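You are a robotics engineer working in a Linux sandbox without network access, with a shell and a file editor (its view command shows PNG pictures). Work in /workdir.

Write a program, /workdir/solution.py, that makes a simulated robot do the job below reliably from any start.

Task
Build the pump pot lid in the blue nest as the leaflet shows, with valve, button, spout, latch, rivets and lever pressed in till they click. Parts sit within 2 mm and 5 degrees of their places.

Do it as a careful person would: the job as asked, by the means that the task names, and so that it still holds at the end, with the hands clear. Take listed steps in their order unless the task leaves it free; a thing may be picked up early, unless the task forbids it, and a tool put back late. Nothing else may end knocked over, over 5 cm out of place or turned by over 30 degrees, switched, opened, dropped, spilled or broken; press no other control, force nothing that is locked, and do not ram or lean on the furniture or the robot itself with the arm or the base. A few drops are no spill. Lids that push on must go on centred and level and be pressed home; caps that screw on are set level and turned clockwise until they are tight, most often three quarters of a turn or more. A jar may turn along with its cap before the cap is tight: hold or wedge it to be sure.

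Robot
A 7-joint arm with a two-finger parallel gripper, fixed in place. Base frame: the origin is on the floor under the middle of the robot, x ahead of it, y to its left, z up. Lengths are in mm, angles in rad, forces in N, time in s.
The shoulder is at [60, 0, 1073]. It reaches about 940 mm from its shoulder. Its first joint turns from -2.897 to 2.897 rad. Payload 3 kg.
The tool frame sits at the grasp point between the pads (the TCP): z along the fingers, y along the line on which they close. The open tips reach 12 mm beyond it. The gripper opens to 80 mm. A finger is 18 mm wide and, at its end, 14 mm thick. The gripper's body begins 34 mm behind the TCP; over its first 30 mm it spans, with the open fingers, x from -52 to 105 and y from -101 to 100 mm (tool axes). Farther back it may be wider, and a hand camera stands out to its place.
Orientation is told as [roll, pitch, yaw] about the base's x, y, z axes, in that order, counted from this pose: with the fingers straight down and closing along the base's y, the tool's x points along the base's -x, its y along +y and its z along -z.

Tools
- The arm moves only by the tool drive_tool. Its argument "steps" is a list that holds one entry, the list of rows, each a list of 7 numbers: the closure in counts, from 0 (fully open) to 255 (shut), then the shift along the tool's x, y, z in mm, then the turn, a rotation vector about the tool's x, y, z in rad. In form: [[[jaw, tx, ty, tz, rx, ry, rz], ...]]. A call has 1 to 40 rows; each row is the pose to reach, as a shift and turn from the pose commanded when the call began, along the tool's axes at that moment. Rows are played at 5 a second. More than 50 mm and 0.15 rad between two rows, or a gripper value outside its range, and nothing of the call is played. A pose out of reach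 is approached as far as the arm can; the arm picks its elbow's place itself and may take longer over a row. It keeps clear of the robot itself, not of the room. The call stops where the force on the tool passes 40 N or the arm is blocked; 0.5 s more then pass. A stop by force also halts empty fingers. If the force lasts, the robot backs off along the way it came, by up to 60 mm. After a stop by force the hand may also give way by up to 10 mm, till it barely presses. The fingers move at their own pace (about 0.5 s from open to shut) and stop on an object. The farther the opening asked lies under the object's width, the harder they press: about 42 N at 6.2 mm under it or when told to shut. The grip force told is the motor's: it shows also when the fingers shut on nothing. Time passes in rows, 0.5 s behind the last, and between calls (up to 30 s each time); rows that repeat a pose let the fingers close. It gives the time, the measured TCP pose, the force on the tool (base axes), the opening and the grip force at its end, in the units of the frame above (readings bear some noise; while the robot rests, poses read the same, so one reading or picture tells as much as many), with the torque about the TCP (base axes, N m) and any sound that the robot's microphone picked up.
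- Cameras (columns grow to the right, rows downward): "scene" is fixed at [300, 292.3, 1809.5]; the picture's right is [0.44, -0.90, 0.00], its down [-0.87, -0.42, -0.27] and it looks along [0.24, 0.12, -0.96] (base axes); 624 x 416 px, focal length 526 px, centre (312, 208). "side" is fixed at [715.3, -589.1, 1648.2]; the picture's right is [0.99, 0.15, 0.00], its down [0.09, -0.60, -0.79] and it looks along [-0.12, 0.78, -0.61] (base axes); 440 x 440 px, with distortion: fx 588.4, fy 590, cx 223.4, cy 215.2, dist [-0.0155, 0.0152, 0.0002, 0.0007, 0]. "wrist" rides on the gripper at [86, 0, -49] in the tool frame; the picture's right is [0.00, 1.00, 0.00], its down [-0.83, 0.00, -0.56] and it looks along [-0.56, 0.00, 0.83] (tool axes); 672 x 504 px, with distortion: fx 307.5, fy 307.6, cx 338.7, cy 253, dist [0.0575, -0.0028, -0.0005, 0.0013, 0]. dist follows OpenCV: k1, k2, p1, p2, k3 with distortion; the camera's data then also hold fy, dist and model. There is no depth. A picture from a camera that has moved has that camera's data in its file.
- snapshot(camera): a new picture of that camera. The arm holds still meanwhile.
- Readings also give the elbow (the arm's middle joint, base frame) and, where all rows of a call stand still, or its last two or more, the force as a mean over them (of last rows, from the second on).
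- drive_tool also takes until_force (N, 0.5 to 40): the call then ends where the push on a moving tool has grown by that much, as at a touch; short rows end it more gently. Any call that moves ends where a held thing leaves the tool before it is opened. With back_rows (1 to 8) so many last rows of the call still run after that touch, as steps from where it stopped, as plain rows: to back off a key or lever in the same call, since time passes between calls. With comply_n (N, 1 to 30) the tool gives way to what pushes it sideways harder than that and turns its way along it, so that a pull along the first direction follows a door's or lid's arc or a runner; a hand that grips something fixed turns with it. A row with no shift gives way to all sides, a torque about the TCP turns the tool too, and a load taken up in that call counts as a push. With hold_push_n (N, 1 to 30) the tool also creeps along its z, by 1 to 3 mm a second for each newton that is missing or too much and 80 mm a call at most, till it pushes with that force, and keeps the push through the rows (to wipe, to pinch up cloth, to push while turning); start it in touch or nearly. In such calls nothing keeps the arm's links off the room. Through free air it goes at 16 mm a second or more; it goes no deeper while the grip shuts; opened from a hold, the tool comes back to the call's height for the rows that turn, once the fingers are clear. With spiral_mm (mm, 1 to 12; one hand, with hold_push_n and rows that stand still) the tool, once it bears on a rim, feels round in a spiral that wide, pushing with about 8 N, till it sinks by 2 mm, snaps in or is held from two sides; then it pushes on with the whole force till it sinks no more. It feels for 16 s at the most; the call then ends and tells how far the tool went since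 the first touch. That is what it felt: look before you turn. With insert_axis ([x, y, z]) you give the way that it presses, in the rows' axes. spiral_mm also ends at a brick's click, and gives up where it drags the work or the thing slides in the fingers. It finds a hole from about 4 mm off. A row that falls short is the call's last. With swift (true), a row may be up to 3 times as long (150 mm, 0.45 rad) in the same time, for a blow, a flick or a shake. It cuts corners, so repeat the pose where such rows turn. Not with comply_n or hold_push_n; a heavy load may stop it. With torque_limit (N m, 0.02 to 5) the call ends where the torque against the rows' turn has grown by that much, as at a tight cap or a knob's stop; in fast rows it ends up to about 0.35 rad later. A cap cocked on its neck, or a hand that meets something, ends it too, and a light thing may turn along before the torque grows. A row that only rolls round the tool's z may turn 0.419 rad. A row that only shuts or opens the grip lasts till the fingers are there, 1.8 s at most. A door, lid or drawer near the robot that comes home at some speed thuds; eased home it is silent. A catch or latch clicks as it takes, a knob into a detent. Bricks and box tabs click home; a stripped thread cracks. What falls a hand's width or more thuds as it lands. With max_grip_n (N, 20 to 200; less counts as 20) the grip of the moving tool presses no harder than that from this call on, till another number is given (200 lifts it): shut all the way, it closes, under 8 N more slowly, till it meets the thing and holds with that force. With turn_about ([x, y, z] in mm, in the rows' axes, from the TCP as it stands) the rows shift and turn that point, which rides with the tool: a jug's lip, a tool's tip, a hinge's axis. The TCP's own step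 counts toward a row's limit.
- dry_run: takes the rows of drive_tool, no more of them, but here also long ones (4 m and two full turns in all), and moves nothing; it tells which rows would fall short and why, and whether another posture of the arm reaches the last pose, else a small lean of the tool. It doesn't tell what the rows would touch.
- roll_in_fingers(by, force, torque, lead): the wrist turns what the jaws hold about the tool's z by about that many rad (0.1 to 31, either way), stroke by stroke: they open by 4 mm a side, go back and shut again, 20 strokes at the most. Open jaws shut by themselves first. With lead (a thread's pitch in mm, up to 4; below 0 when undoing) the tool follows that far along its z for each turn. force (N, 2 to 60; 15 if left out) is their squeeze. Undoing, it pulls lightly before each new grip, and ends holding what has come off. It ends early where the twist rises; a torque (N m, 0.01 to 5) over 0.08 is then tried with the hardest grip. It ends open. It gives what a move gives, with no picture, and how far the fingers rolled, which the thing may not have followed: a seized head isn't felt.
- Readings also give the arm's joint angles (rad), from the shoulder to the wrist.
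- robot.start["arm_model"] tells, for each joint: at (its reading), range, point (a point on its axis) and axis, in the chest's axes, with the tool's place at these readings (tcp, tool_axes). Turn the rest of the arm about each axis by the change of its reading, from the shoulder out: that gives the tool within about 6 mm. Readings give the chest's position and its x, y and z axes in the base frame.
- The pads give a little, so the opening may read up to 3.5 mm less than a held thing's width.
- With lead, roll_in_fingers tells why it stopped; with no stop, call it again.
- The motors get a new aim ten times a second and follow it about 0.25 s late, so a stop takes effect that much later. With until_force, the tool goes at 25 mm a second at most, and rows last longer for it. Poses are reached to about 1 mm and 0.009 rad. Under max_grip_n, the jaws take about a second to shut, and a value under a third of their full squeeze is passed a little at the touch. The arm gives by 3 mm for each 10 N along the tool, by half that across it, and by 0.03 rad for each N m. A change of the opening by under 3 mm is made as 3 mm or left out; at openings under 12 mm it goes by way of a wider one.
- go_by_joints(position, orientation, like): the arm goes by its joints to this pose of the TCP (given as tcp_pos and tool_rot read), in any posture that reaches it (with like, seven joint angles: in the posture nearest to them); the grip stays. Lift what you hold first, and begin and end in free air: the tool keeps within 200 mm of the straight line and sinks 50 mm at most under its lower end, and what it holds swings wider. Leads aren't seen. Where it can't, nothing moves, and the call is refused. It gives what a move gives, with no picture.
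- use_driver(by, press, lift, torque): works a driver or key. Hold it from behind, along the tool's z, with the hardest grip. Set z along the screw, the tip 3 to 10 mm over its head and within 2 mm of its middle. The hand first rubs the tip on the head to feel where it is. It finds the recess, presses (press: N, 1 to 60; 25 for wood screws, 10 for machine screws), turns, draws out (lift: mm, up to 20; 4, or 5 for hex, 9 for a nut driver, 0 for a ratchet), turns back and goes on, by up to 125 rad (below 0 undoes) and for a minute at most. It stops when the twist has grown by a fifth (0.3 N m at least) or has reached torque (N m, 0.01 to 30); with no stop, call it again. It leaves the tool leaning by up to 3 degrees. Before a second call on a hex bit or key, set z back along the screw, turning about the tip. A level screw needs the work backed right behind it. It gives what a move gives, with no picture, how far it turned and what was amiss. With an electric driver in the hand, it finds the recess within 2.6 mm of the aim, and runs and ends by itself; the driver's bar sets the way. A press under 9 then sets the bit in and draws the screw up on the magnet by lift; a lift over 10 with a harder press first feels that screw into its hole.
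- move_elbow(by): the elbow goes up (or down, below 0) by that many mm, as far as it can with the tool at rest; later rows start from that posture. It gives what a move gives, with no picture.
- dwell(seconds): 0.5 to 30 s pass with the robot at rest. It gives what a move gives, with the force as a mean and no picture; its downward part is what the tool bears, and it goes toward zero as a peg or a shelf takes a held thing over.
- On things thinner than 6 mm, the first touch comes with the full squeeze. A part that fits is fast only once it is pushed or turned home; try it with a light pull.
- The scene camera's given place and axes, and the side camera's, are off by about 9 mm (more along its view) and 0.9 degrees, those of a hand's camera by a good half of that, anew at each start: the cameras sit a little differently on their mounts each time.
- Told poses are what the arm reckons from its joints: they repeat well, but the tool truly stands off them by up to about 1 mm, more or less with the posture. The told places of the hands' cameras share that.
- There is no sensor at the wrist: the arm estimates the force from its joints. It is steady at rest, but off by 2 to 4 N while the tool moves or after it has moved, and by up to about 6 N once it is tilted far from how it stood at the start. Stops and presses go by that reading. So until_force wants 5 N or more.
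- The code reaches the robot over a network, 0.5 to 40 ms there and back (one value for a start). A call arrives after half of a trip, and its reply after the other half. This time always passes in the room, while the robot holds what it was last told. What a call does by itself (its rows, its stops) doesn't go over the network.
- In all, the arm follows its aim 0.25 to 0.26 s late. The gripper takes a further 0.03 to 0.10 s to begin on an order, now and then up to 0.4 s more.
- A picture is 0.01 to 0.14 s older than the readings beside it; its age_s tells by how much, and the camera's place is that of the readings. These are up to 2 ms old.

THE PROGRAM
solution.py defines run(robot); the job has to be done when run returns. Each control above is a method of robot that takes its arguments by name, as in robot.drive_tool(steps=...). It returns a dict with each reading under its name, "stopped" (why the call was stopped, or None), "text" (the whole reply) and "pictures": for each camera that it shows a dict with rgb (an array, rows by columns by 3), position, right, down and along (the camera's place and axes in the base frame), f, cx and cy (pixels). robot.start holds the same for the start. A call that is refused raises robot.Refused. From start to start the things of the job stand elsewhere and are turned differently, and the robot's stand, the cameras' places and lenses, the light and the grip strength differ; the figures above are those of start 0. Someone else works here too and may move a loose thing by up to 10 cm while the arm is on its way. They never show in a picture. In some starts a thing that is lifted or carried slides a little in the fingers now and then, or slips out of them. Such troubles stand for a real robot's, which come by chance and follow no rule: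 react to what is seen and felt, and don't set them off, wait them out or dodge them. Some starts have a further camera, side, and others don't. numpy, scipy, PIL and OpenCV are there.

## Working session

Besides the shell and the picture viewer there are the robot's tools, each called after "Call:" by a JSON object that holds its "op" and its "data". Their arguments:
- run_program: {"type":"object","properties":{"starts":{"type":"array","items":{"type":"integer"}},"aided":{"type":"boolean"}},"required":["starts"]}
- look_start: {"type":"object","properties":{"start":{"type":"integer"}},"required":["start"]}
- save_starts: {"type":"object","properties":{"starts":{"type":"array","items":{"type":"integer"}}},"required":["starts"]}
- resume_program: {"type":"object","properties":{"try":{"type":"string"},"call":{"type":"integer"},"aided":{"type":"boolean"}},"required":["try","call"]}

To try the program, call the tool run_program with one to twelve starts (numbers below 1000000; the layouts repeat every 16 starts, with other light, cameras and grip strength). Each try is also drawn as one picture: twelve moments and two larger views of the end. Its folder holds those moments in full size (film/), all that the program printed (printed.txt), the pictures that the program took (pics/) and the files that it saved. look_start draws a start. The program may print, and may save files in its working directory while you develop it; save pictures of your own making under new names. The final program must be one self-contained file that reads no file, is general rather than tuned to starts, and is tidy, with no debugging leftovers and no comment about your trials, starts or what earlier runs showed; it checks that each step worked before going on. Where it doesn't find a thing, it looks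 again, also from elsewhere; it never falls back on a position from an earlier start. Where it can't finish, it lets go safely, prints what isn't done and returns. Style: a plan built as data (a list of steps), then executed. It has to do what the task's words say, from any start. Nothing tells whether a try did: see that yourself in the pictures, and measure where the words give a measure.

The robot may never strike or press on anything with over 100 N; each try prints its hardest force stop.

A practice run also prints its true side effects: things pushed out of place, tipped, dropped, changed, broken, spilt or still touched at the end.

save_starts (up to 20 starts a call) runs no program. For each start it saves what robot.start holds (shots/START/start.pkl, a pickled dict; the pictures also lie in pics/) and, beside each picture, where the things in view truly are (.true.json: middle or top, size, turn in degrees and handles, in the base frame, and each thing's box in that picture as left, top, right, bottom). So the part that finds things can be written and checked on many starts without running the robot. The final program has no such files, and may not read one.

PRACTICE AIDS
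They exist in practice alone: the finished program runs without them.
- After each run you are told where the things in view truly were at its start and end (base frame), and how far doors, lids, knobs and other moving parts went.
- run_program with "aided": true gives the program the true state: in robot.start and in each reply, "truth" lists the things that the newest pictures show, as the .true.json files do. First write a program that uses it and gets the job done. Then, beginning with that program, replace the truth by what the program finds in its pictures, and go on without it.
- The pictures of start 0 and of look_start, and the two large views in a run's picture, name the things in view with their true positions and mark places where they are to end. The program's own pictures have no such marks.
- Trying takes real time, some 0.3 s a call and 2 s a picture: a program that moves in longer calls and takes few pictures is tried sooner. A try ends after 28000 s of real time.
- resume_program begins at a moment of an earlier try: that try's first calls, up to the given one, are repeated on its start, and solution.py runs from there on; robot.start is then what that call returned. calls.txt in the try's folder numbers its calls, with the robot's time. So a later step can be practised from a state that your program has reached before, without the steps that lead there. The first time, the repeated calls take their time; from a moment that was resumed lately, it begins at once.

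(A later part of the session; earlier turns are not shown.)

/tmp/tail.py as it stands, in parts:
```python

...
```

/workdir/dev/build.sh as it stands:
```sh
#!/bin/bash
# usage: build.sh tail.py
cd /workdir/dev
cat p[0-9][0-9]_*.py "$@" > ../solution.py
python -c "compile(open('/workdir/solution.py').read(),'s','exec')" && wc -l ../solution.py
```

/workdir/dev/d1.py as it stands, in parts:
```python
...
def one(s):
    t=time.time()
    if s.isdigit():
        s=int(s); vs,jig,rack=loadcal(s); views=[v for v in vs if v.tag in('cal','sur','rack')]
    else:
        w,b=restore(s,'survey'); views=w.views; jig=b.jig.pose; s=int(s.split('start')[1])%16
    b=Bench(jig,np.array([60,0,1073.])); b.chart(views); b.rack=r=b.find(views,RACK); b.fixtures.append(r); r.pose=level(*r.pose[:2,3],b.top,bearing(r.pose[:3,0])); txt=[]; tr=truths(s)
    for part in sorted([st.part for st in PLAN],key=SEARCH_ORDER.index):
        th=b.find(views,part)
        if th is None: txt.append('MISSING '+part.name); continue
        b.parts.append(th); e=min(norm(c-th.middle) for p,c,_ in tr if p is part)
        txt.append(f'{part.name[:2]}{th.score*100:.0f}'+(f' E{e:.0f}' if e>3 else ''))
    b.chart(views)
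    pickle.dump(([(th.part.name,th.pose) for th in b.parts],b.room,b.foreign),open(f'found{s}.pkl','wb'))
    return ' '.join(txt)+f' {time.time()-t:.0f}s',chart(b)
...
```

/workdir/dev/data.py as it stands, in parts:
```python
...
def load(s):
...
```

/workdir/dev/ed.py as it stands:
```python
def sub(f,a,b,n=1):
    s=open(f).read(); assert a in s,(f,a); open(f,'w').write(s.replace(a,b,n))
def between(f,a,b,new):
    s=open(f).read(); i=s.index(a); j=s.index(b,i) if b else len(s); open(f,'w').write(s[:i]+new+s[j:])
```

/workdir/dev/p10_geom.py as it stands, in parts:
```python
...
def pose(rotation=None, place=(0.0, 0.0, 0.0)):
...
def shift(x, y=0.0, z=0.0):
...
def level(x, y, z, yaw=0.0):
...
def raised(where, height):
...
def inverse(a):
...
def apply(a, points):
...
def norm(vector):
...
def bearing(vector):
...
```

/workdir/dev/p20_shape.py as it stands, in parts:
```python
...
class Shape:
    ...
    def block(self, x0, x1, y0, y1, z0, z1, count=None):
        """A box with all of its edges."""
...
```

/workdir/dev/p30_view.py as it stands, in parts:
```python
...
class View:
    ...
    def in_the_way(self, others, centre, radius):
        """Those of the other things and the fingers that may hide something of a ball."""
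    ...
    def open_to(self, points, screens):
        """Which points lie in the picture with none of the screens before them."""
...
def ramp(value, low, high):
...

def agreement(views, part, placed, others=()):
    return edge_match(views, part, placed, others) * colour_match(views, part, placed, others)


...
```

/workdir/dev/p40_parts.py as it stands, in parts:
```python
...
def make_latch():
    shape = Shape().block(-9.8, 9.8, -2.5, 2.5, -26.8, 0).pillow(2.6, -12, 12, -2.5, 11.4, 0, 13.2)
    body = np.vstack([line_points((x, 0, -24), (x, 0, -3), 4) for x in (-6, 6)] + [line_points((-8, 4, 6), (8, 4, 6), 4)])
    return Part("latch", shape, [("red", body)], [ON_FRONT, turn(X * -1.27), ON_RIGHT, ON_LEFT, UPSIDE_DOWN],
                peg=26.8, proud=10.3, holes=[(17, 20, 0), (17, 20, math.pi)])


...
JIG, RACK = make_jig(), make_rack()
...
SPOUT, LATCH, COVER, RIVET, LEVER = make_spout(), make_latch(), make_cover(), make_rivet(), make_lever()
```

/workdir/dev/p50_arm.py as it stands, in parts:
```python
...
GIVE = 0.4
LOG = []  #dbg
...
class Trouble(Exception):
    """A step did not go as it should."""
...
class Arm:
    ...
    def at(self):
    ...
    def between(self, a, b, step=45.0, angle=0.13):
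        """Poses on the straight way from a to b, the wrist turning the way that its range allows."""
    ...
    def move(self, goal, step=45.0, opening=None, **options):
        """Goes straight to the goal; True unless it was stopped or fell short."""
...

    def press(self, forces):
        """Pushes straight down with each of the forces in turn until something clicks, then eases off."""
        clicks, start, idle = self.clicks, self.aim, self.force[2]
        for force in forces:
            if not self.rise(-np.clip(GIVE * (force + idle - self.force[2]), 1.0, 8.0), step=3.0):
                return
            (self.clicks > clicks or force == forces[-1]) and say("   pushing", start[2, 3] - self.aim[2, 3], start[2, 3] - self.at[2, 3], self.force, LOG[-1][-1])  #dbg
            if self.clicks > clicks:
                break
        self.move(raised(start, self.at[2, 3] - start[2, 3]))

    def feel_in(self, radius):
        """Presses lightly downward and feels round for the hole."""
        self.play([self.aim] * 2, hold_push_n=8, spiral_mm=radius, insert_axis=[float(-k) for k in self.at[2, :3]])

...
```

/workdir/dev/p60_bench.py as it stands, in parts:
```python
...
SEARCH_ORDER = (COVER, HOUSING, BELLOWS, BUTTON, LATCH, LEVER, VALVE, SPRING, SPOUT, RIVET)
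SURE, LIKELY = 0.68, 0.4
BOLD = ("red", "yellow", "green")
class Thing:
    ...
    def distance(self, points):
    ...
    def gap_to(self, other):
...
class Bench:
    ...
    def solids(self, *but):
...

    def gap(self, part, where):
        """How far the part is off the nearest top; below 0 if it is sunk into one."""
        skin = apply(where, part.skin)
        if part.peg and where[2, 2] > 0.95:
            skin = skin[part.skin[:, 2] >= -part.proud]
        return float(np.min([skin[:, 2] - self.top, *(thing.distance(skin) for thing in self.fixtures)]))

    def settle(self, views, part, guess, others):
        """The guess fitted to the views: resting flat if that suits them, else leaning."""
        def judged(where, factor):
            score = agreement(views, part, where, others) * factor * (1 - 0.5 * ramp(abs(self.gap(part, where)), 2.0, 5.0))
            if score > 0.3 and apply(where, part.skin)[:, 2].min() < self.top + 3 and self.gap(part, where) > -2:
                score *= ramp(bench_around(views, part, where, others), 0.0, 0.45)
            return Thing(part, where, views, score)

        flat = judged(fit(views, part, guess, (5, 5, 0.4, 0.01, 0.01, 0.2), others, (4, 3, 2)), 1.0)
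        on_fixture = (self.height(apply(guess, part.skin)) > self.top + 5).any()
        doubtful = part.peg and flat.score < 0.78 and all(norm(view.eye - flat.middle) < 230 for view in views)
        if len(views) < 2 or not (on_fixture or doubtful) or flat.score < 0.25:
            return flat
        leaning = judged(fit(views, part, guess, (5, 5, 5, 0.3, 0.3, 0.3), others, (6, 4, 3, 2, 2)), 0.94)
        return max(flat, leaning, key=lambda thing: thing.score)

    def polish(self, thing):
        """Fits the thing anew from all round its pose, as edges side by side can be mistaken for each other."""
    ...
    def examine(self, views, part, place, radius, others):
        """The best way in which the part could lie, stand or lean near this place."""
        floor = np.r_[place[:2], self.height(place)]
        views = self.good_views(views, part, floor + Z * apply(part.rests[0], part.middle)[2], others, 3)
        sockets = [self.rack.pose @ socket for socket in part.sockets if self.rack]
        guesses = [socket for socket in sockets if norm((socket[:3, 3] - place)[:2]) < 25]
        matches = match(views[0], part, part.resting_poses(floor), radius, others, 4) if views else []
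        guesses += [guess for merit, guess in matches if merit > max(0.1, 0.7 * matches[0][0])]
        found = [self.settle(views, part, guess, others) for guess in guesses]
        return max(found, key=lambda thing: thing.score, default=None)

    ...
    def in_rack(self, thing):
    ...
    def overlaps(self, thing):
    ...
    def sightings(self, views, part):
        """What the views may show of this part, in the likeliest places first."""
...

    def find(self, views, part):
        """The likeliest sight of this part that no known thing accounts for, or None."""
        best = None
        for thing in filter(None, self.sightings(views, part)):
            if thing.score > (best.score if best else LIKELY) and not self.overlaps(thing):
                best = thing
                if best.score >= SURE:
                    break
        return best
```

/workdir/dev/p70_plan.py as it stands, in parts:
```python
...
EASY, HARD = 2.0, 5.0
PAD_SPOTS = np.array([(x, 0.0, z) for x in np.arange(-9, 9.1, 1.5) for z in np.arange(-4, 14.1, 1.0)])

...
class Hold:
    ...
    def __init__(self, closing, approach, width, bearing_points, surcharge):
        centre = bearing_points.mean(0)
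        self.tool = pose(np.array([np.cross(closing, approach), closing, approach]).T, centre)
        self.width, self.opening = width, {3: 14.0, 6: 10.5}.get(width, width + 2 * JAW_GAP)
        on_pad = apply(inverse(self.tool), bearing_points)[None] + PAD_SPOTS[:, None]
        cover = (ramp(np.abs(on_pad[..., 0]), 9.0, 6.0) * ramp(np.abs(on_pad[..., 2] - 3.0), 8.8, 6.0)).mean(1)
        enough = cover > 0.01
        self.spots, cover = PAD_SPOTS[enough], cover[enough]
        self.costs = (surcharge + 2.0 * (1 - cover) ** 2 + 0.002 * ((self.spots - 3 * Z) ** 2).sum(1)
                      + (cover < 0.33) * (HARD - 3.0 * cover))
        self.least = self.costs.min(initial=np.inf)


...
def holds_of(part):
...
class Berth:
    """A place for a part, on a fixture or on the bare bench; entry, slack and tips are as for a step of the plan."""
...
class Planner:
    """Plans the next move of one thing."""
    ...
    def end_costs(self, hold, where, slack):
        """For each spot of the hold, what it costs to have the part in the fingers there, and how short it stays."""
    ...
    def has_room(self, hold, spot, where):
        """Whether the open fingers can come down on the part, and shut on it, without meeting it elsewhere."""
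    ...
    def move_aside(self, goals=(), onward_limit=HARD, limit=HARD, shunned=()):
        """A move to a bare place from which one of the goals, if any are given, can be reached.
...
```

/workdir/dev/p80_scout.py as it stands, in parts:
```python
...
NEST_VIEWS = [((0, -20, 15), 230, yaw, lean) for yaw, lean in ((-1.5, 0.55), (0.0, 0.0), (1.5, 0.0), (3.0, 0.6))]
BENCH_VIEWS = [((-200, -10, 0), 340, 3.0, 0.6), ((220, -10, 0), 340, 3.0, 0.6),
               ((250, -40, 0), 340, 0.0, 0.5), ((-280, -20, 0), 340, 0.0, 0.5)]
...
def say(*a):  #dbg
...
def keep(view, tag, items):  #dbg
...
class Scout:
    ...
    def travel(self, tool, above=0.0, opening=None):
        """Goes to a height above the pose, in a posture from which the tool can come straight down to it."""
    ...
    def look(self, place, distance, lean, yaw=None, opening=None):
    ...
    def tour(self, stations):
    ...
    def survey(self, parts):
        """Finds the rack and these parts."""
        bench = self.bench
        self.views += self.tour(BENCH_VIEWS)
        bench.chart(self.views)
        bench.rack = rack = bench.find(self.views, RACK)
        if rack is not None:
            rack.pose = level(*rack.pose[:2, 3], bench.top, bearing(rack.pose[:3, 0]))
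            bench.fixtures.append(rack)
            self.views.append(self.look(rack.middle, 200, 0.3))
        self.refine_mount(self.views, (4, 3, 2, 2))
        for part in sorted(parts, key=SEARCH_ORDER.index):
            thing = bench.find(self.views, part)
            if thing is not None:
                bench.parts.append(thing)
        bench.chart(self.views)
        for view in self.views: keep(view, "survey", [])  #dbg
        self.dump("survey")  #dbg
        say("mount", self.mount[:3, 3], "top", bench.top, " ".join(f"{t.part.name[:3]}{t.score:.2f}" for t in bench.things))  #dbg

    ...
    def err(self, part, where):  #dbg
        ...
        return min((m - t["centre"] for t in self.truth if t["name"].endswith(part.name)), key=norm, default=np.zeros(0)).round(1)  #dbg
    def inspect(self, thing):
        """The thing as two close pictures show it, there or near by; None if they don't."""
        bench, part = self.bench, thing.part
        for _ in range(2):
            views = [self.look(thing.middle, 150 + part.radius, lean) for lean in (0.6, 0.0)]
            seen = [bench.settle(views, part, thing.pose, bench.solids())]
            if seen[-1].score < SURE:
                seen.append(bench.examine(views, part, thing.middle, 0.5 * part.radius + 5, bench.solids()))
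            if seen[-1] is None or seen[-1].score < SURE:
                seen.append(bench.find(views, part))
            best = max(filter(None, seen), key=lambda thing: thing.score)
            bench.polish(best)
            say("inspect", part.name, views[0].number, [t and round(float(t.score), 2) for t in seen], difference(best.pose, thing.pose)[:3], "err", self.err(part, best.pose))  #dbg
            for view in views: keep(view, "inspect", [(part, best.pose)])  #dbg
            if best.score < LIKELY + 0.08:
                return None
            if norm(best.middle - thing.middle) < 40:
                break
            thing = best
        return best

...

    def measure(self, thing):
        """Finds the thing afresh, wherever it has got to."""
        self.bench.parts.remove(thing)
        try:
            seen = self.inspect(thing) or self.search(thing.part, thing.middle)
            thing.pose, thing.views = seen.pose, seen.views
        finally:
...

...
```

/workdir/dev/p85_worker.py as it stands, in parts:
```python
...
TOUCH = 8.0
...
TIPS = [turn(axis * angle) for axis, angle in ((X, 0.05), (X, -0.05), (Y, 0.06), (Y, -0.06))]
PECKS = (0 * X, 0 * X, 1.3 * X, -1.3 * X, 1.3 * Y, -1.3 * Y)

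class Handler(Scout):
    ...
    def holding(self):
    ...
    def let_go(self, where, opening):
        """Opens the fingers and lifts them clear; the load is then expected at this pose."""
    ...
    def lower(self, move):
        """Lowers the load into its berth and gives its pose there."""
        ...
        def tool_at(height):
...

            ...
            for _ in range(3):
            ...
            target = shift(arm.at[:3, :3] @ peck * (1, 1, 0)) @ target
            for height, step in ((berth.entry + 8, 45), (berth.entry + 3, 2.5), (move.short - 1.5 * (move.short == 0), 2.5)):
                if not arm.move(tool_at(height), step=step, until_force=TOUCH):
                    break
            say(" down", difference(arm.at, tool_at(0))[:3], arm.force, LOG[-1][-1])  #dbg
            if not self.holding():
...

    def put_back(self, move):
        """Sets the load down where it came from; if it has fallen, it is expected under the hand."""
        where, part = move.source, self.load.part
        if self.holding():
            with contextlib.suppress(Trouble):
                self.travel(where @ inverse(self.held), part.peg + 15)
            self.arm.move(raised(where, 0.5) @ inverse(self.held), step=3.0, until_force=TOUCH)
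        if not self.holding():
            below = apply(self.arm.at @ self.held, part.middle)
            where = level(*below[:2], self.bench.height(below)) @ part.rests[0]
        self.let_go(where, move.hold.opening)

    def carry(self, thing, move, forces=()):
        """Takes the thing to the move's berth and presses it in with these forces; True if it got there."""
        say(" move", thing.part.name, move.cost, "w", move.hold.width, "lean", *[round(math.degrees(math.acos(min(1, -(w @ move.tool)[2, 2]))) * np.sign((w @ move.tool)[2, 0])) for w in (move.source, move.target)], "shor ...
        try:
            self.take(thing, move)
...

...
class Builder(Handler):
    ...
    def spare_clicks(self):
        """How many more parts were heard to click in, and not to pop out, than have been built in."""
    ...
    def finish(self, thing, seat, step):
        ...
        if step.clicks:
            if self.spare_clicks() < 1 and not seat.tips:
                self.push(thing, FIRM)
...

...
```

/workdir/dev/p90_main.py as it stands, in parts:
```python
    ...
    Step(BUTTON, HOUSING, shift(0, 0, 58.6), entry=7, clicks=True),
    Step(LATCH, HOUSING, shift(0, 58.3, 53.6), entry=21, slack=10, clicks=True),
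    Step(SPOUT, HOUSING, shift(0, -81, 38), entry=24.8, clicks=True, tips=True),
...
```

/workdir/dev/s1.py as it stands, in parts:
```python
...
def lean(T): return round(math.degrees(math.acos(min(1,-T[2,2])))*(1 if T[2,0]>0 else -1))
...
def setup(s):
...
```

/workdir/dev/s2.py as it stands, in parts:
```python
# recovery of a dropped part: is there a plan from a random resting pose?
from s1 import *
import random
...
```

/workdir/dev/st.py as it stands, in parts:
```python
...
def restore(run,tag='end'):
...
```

```bash
cd /workdir/dev; cat > e.py <<'E'
from ed import *
f='p40_parts.py'
sub(f,'block(-9.8, 9.8, -2.5, 2.5, -26.8, 0)','block(-9.8, 9.8, -2.5, 2.5, -26.8, 1.2)')

f='p30_view.py'
sub(f,'''def agreement(views''','''def in_sight(views, part, placed, others):
    """How much of the part, from 0 to 1, the best of the views has in its picture with nothing before it."""
    points, middle = apply(placed, part.skin[::5]), apply(placed, part.middle)
    return max((view.open_to(points, view.in_the_way(others, middle, part.radius)).mean() for view in views), default=0.0)


def agreement(views''')

f='p60_bench.py'
between(f,'    def gap(self, part, where):','    def settle(','''    def gap(self, part, where):
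        """How far the part is off the nearest top; below 0 if it is sunk into one, an upright peg aside."""
        skin = apply(where, part.skin)
        gaps = np.min([skin[:, 2] - self.top, *(thing.distance(skin) for thing in self.fixtures)], 0)
        if part.peg and where[2, 2] > 0.95:
            gaps = np.where(part.skin[:, 2] < -part.proud, np.maximum(gaps, 0.0), gaps)
        return float(gaps.min())

''')
sub(f,'''            score = agreement(views, part, where, others) * factor * (1 - 0.5 * ramp(abs(self.gap(part, where)), 2.0, 5.0))
            if score > 0.3 and apply(where, part.skin)[:, 2].min() < self.top + 3 and self.gap(part, where) > -2:
''','''            gap = self.gap(part, where)
            score = factor * agreement(views, part, where, others) * (1 - 0.5 * ramp(abs(gap), 2.0, 5.0))
            score *= ramp(in_sight(views, part, where, others), 0.2, 0.45)
            if score > 0.3 and apply(where, part.skin)[:, 2].min() < self.top + 3 and gap > -2:
''')
sub(f,'''        guesses = [socket for socket in sockets if norm((socket[:3, 3] - place)[:2]) < 25]
''','''        guesses = [raised(socket, height) for socket in sockets if norm((socket[:3, 3] - place)[:2]) < 25
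                   for height in np.arange(0, part.peg - part.proud - 2, 4.5)]
''')
between(f,'    def find(self, views, part):',None,'''    def find(self, views, part):
        """The sights of this part that no known thing accounts for, the likeliest first."""
        found = []
        for thing in filter(None, self.sightings(views, part)):
            if thing.score > LIKELY and not self.overlaps(thing):
                found.append(thing)
                if thing.score >= SURE:
                    break
        found.sort(key=lambda thing: -thing.score)
        return [thing for k, thing in enumerate(found) if all(norm(thing.middle - other.middle) > 20 for other in found[:k])]
''')

f='p80_scout.py'
sub(f,'''        bench.rack = rack = bench.find(self.views, RACK)
        if rack is not None:
            rack.pose = level(*rack.pose[:2, 3], bench.top, bearing(rack.pose[:3, 0]))
''','''        for rack in bench.find(self.views, RACK)[:1]:
            bench.rack, rack.pose = rack, level(*rack.pose[:2, 3], bench.top, bearing(rack.pose[:3, 0]))
''')
sub(f,'''            thing = bench.find(self.views, part)
            if thing is not None:
                bench.parts.append(thing)
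''','''            bench.parts += bench.find(self.views, part)[:1]
''')
between(f,'    def inspect(self, thing):','    def measure(','''    def inspect(self, thing, roam=True):
        """The thing as two close pictures show it there, or, with roam, elsewhere in them; None if they don't."""
        bench, part, others = self.bench, thing.part, self.bench.solids()
        views = [self.look(thing.middle, 150 + part.radius, lean) for lean in (0.6, 0.0)]
        seen = [bench.settle(views, part, thing.pose, others)]
        if seen[0].score < SURE:
            seen += filter(None, [bench.examine(views, part, thing.middle, 0.5 * part.radius + 5, others)])
        if seen[-1].score < SURE:
            seen += bench.find(views, part)[:2]
        say("inspect", part.name, views[0].number, [(round(float(t.score), 2), round(norm(t.middle - thing.middle))) for t in seen], "err", self.err(part, max(seen, key=lambda t: t.score).pose))  #dbg
        for view in views: keep(view, "inspect", [(part, max(seen, key=lambda t: t.score).pose)])  #dbg
        for sight in sorted((sight for sight in seen if sight.score > PLAIN), key=lambda sight: -sight.score):
            if norm(sight.middle - thing.middle) < 40:
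                bench.polish(sight)
                return sight
            confirmed = roam and self.inspect(sight, roam=False)
            if confirmed:
                return confirmed
        return None

    def search(self, part, near):
        """Looks for the part round a place, and then all over the bench."""
        bench = self.bench
        around = [(apply(inverse(bench.jig.pose), near), 280, yaw, 0.45) for yaw in (0.0, 1.5)]
        for stations in (around, BENCH_VIEWS, NEST_VIEWS):
            views = self.tour(stations)
            for view in views: keep(view, "search", [])  #dbg
            for sight in bench.find(views, part)[:3]:
                say("search", part.name, sight.score)  #dbg
                thing = self.inspect(sight, roam=False)
                if thing is not None:
                    return thing
        raise Trouble(f"the {part.name} isn't to be found")

''')
sub('p60_bench.py','SURE, LIKELY = 0.68, 0.4','SURE, PLAIN, LIKELY = 0.68, 0.48, 0.4')

f='p50_arm.py'
between(f,'    def press(self, forces):','    def feel_in(','''    def press(self, forces):
        """Pushes straight down, holding its line, with each of the forces in turn until something clicks; then eases off."""
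        clicks, aim, start, idle = self.clicks, self.aim, self.at[:3, 3], self.force[2]
        for force in forces:
            drift = (self.at[:3, 3] - start) * (1, 1, 0)
            deeper = np.clip(GIVE * (force + idle - self.force[2]), 1.0, 8.0)
            if not self.move(shift(-np.clip(drift, -1.5, 1.5) - deeper * Z) @ self.aim, step=3.0):
                return
            (self.clicks > clicks or force == forces[-1]) and say("   pushing", aim[2, 3] - self.aim[2, 3], self.at[:3, 3] - start, self.force, LOG[-1][-1])  #dbg
            if self.clicks > clicks:
                break
        self.move(raised(aim, self.at[2, 3] - aim[2, 3]))

''')

f='p85_worker.py'
sub(f,'PECKS = (0 * X, 0 * X, 1.3 * X, -1.3 * X, 1.3 * Y, -1.3 * Y)','PECKS = (0 * X, 0 * X, X, -X, Y, -Y, 2 * X, -2 * X)')
sub(f,'''            for height, step in ((berth.entry + 8, 45), (berth.entry + 3, 2.5), (move.short - 1.5 * (move.short == 0), 2.5)):
                if not arm.move(tool_at(height), step=step, until_force=TOUCH):
                    break
''','''            if arm.move(tool_at(berth.entry + 8), until_force=TOUCH):
                tip = -Z * self.load.part.peg
                onward = shift((apply(target, tip) - apply(arm.at @ self.held, tip)) * (1, 1, 0))
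                if arm.move(onward @ tool_at(berth.entry + 3), step=2.5, until_force=TOUCH):
                    say(" near", onward[:2, 3], (apply(arm.at @ self.held, tip) - apply(target, tip))[:2])  #dbg
                    arm.move(onward @ tool_at(move.short - 1.5 * (move.short == 0)), step=2.5, until_force=TOUCH)
''')
sub(f,'self.spare_clicks() < 1 and not seat.tips','self.spare_clicks() < 1 and step.part is not SPOUT')
between(f,'    def put_back(self, move):','    def carry(','''    def put_back(self, move):
        """Sets the load down where it came from; if it has fallen, it is expected under the hand."""
        where, part, rack = move.source, self.load.part, self.bench.rack
        if self.holding():
            with contextlib.suppress(Trouble):
                if self.bench.in_rack(self.load):
                    self.lower(dataclasses.replace(move, berth=Berth(where, rack, part.peg - part.proud), target=where, short=0))
                else:
                    self.travel(where @ inverse(self.held), part.peg + 15)
            self.arm.move(raised(where, 0.5) @ inverse(self.held), step=3.0, until_force=TOUCH)
        if not self.holding():
            below = apply(self.arm.at @ self.held, part.middle)
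            where = level(*below[:2], self.bench.height(below)) @ part.rests[0]
        self.let_go(where, move.hold.opening)

''')
sub('p90_main.py','entry=21, slack=10, clicks=True)','entry=21, slack=10, clicks=True, tips=True)')
sub('d1.py',"r=b.find(views,RACK);","r=b.find(views,RACK)[0];"); sub('d1.py',"th=b.find(views,part)\n","th=(b.find(views,part)+[None])[0]\n")
E
python3 e.py; cat w5.py; grep -n "latch" /workdir/runs/015_start2/say.txt | head -8 | cut -c1-150
```

```text
from s2 import *
def desc(m): return m and f'{m.cost:.1f} w{m.hold.width} {[lean(x@m.tool) for x in (m.source,m.target)]} s{m.short:.0f}'
def diag(a):
    w,b,t,gap=make(a); step=PLAN[a[1]]; base=next(x for x in b.fixtures if x.part is step.base); seat=Berth(base.pose@step.seat,base,step.entry,step.slack)
    pl=Planner(b,w.arm,t); out=[f'{a} {t.part.name} at {apply(inverse(b.jig.pose),t.middle).round()} d {norm((t.middle-b.shoulder)[:2]):.0f} socket d {[round(norm((s.pose[:3,3]-b.shoulder)[:2])) for s in w.sockets(t)]}']
    out.append(f' direct seat {desc(pl.move_between(t.pose,[seat],12))} rack {desc(pl.move_between(t.pose,w.sockets(t),12)) if w.sockets(t) else None}')
    place=pl.free_places(())[0]
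    for i,rest in enumerate(t.part.rests):
        ws=[level(*place,y)@rest for y in np.arange(6)*math.tau/6]
        f=lambda ms:desc(min(filter(None,ms),key=lambda m:m.cost,default=None))
        out.append(f' rest{i} first {f([pl.move_between(t.pose,[Berth(x,slack=8) for x in ws],12)])} seat {f([pl.move_between(x,[seat],12) for x in ws])} rack {f([pl.move_between(x,w.sockets(t),12) for x in ws]) if w.sockets(t) else None}')
    return '\n'.join(out)
if __name__=='__main__':
    for r in Pool(2).imap(diag,eval(sys.argv[1])): print(r,flush=True)
19:inspect latch 20 [0.83] [0.2 -0.5 0.5] err [-.00 -1.3 0.6]
20: move latch 7.15 w 24 lean 11 -25 short 0.00 ASIDE
25:inspect latch 24 [0.28, 0.73] [-2.5 4.2 -8.7] err [-1.9 0.9 2.0]
26: move latch 0.24 w 24 lean 1 0 short 0.05 ASIDE
31:inspect latch 28 [0.8] [-0.4 0.8 0.3] err [0.3 -0.7 2.0]
32: move latch 2.41 w 24 lean 44 -45 short 0.00 RACK
39:inspect latch 32 [0.52, 0.66, 0.66] [0.9 0.9 0.2] err [-0.2 .00 -0.8]
121:inspect latch 91 [0.78] [0.5 .12 -.13] err [0.2 0.2 -0.9]
```

```bash
cd /workdir/dev; export OMP_NUM_THREADS=1; cat > w6.py <<'E'
from s1 import *
def desc(m): return m and f'{m.cost:.1f} w{m.hold.width} {[lean(x@m.tool) for x in (m.source,m.target)]} s{m.short:.0f}'
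w,b=setup(2); t=next(x for x in b.parts if x.part is LATCH)
print(apply(inverse(b.jig.pose),t.middle),t.pose[2,:3],b.gap(LATCH,t.pose),[(o.part.name,round(t.gap_to(o))) for o in b.things if o is not t and t.gap_to(o)<80])
w2,b2=restore('015_start2','survey'); t2=next(x for x in b2.parts if x.part is LATCH); print(apply(inverse(b2.jig.pose),t2.middle),t2.pose[2,:3],b2.gap(LATCH,t2.pose))
for bb,ww,tt in((b,w,t),(b2,w2,t2)):
    pl=Planner(bb,ww.arm,tt); t0=time.time(); print(desc(pl.move_aside(limit=15)),time.time()-t0)
E
sed -i 's/^from s1 import \*/from s1 import *\nfrom st import restore/' w6.py; python3 w6.py; K=2.5 S=420 python3 show.py 015_start2 020 021 022
```

```text
[-0.27504315 -0.33725818 16.89734149] [ 0.04706547 -0.84746761  0.52875655] -0.600170042998851 [('jig', -1), ('spout', 50)]
[-0.43825856 -0.23581866 18.19703317] [ 0.05099501 -0.81483413  0.57744684] -0.5249482482216266
None 1.7412645816802979
6.6 w24 [3, -18] s0 0.8821790218353271
```

View /tmp/a.png

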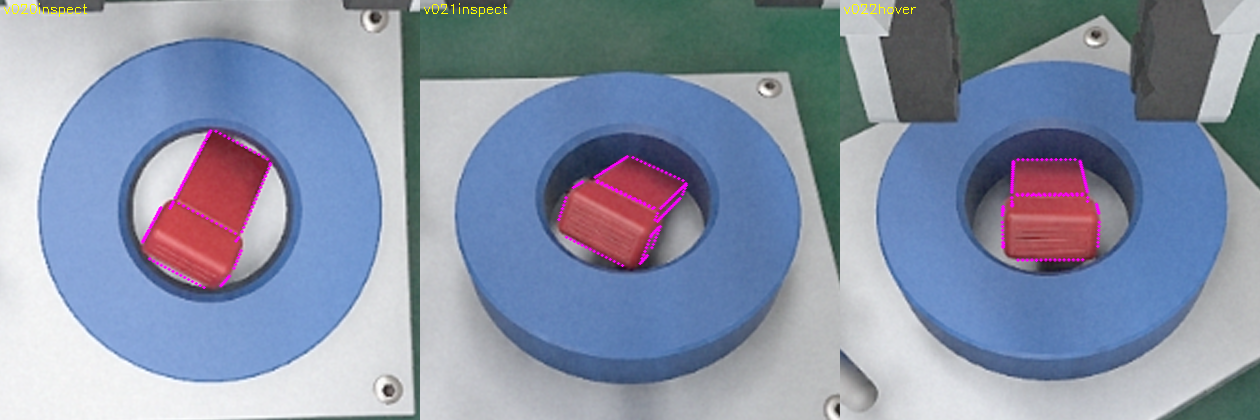

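```bash
cd /workdir/dev; export OMP_NUM_THREADS=1; cat >> w6.py <<'E'
pl=Planner(b,w.arm,t)
for dz in (1,0,-1,-2):
    src=raised(t.pose,dz); res=[]
    for h in holds_of(LATCH):
        if src[2,:3]@h.tool[:3,2]<-.42 and abs(src[2,:3]@h.tool[:3,1])<.55 and len(h.spots):
            c=pl.end_costs(h,src,0.0)[0]+h.costs
            for s in np.argsort(c)[:30]:
                if np.isfinite(c[s]): res.append((round(c[s],1),h.width,lean(src@h.tool),h.spots[s].tolist(),pl.has_room(h,s,src)))
    res.sort(); print(dz,len(res),sum(r[-1] for r in res),res[:3],[r for r in res if r[-1]][:3])
print(apply(inverse(b.jig.pose)@t.pose,LATCH.skin)[:,2].max())
E
python3 w6.py | tail -5; grep -A8 "inspect latch 20" /workdir/runs/015_start2/say.txt | cut -c1-150
```

```text
1 49 49 [(np.float64(7.7), 24, -4, [0.0, 0.0, 14.0], np.True_), (np.float64(7.7), 24, -4, [1.5, 0.0, 14.0], np.True_), (np.float64(7.7), 24, -4, [3.0, 0.0, 14.0], np.True_)] [(np.float64(7.7), 24, -4, [0.0, 0.0, 14.0], np.True_), (np.float64(7.7), 24, -4, [1.5, 0.0, 14.0], np.True_), (np.float64(7.7), 24, -4, [3.0, 0.0, 14.0], np.True_)]
0 0 0 [] []
-1 0 0 [] []
-2 0 0 [] []
32.43002084969266
inspect latch 20 [0.83] [0.2 -0.5 0.5] err [-.00 -1.3 0.6]
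 move latch 7.15 w 24 lean 11 -25 short 0.00 ASIDE
 hover 22 0.81 [-.08 -0.2 -.09]
 grip 22.80 24 [0.7 -0.4 0.6]
 load 23 0.72 [-0.7 1.0 -0.8] [-.02 -.02 .00] err [-0.7 -0.4 -0.5]
 down [-.06 .04 0.3] [0.4 -1.7 3.2] []
inspect latch 24 [0.28, 0.73] [-2.5 4.2 -8.7] err [-1.9 0.9 2.0]
 move latch 0.24 w 24 lean 1 0 short 0.05 ASIDE
 hover 26 0.73 [-0.2 0.3 0.2]
```

```bash
cd /workdir/dev; export OMP_NUM_THREADS=1; sed -i 's/np.arange(-4, 14.1, 1.0)/np.arange(-4, 17.1, 1.0)/; s/enough = cover > 0.01/enough = cover > 0.003/' p70_plan.py; python3 w6.py | tail -7 | cut -c1-200; python3 s1.py 2 13; ./build.sh
```

```text
7.4 w24 [3, -13] s0 1.1182615756988525
6.6 w24 [3, -18] s0 0.8266263008117676
1 391 391 [(np.float64(7.0), 24, -4, [3.0, 0.0, 15.0], np.True_), (np.float64(7.0), 24, -4, [4.5, 0.0, 15.0], np.True_), (np.float64(7.0), 24, 3, [-4.5, 0.0, 15.0], np.True_)] [(np.float64(7.0), 24, -
0 254 254 [(np.float64(7.4), 24, -13, [6.0, 0.0, 17.0], np.True_), (np.float64(7.4), 24, -8, [3.0, 0.0, 17.0], np.True_), (np.float64(7.4), 24, -8, [4.5, 0.0, 17.0], np.True_)] [(np.float64(7.4), 24, 
-1 122 122 [(np.float64(7.6), 24, -4, [4.5, 0.0, 17.0], np.True_), (np.float64(7.6), 24, 3, [-7.5, 0.0, 17.0], np.True_), (np.float64(7.6), 24, 3, [-6.0, 0.0, 17.0], np.True_)] [(np.float64(7.6), 24, 
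-2 33 33 [(np.float64(8.8), 24, -8, [6.0, 0.0, 17.0], np.True_), (np.float64(8.8), 24, -4, [0.0, 0.0, 17.0], np.True_), (np.float64(8.8), 24, -4, [1.5, 0.0, 17.0], np.True_)] [(np.float64(8.8), 24, -8
32.43002084969266
2 spoA0.3 spoR2.8(45,-45) latA7.4 latR1.9(28,-45) rivA5.2 rivR3.5(45,-45) rivR4.5(-25,65) rivA0.1 rivR3.5(45,-45) || 58s
13 spoA2.1 spoA2.3 spoA1.1 spoR2.6(45,-45) latR2.6(45,-45) rivA1.0 rivR3.5(45,-45) rivA1.1 rivR3.5(45,-45) rivA0.1 rivR3.5(45,-45) || 90s
2132 ../solution.py
```

```bash
cd /workdir/dev; export OMP_NUM_THREADS=1; python3 - <<'E'
from ed import *
sub('p70_plan.py','(cover < 0.33) * (HARD - 3.0 * cover))','(cover < 0.33) * (HARD - 1 + 1.5 * np.log(0.33 / cover)))')
E
python3 w6.py | tail -7 | cut -c1-120; ./build.sh
```

```text
9.5 w24 [3, -13] s0 1.2216565608978271
7.2 w24 [3, -18] s0 0.8421144485473633
1 391 391 [(np.float64(8.2), 24, 3, [-3.0, 0.0, 15.0], np.True_), (np.float64(8.2), 24, 3, [-1.5, 0.0, 15.0], np.True_),
0 254 254 [(np.float64(9.4), 24, -4, [0.0, 0.0, 15.0], np.True_), (np.float64(9.4), 24, -4, [1.5, 0.0, 15.0], np.True_),
-1 122 122 [(np.float64(10.7), 24, -4, [0.0, 0.0, 16.0], np.True_), (np.float64(10.7), 24, -4, [1.5, 0.0, 16.0], np.True
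-2 33 33 [(np.float64(12.6), 24, -4, [0.0, 0.0, 17.0], np.True_), (np.float64(12.6), 24, -4, [1.5, 0.0, 17.0], np.True_)
32.43002084969266
2132 ../solution.py
```

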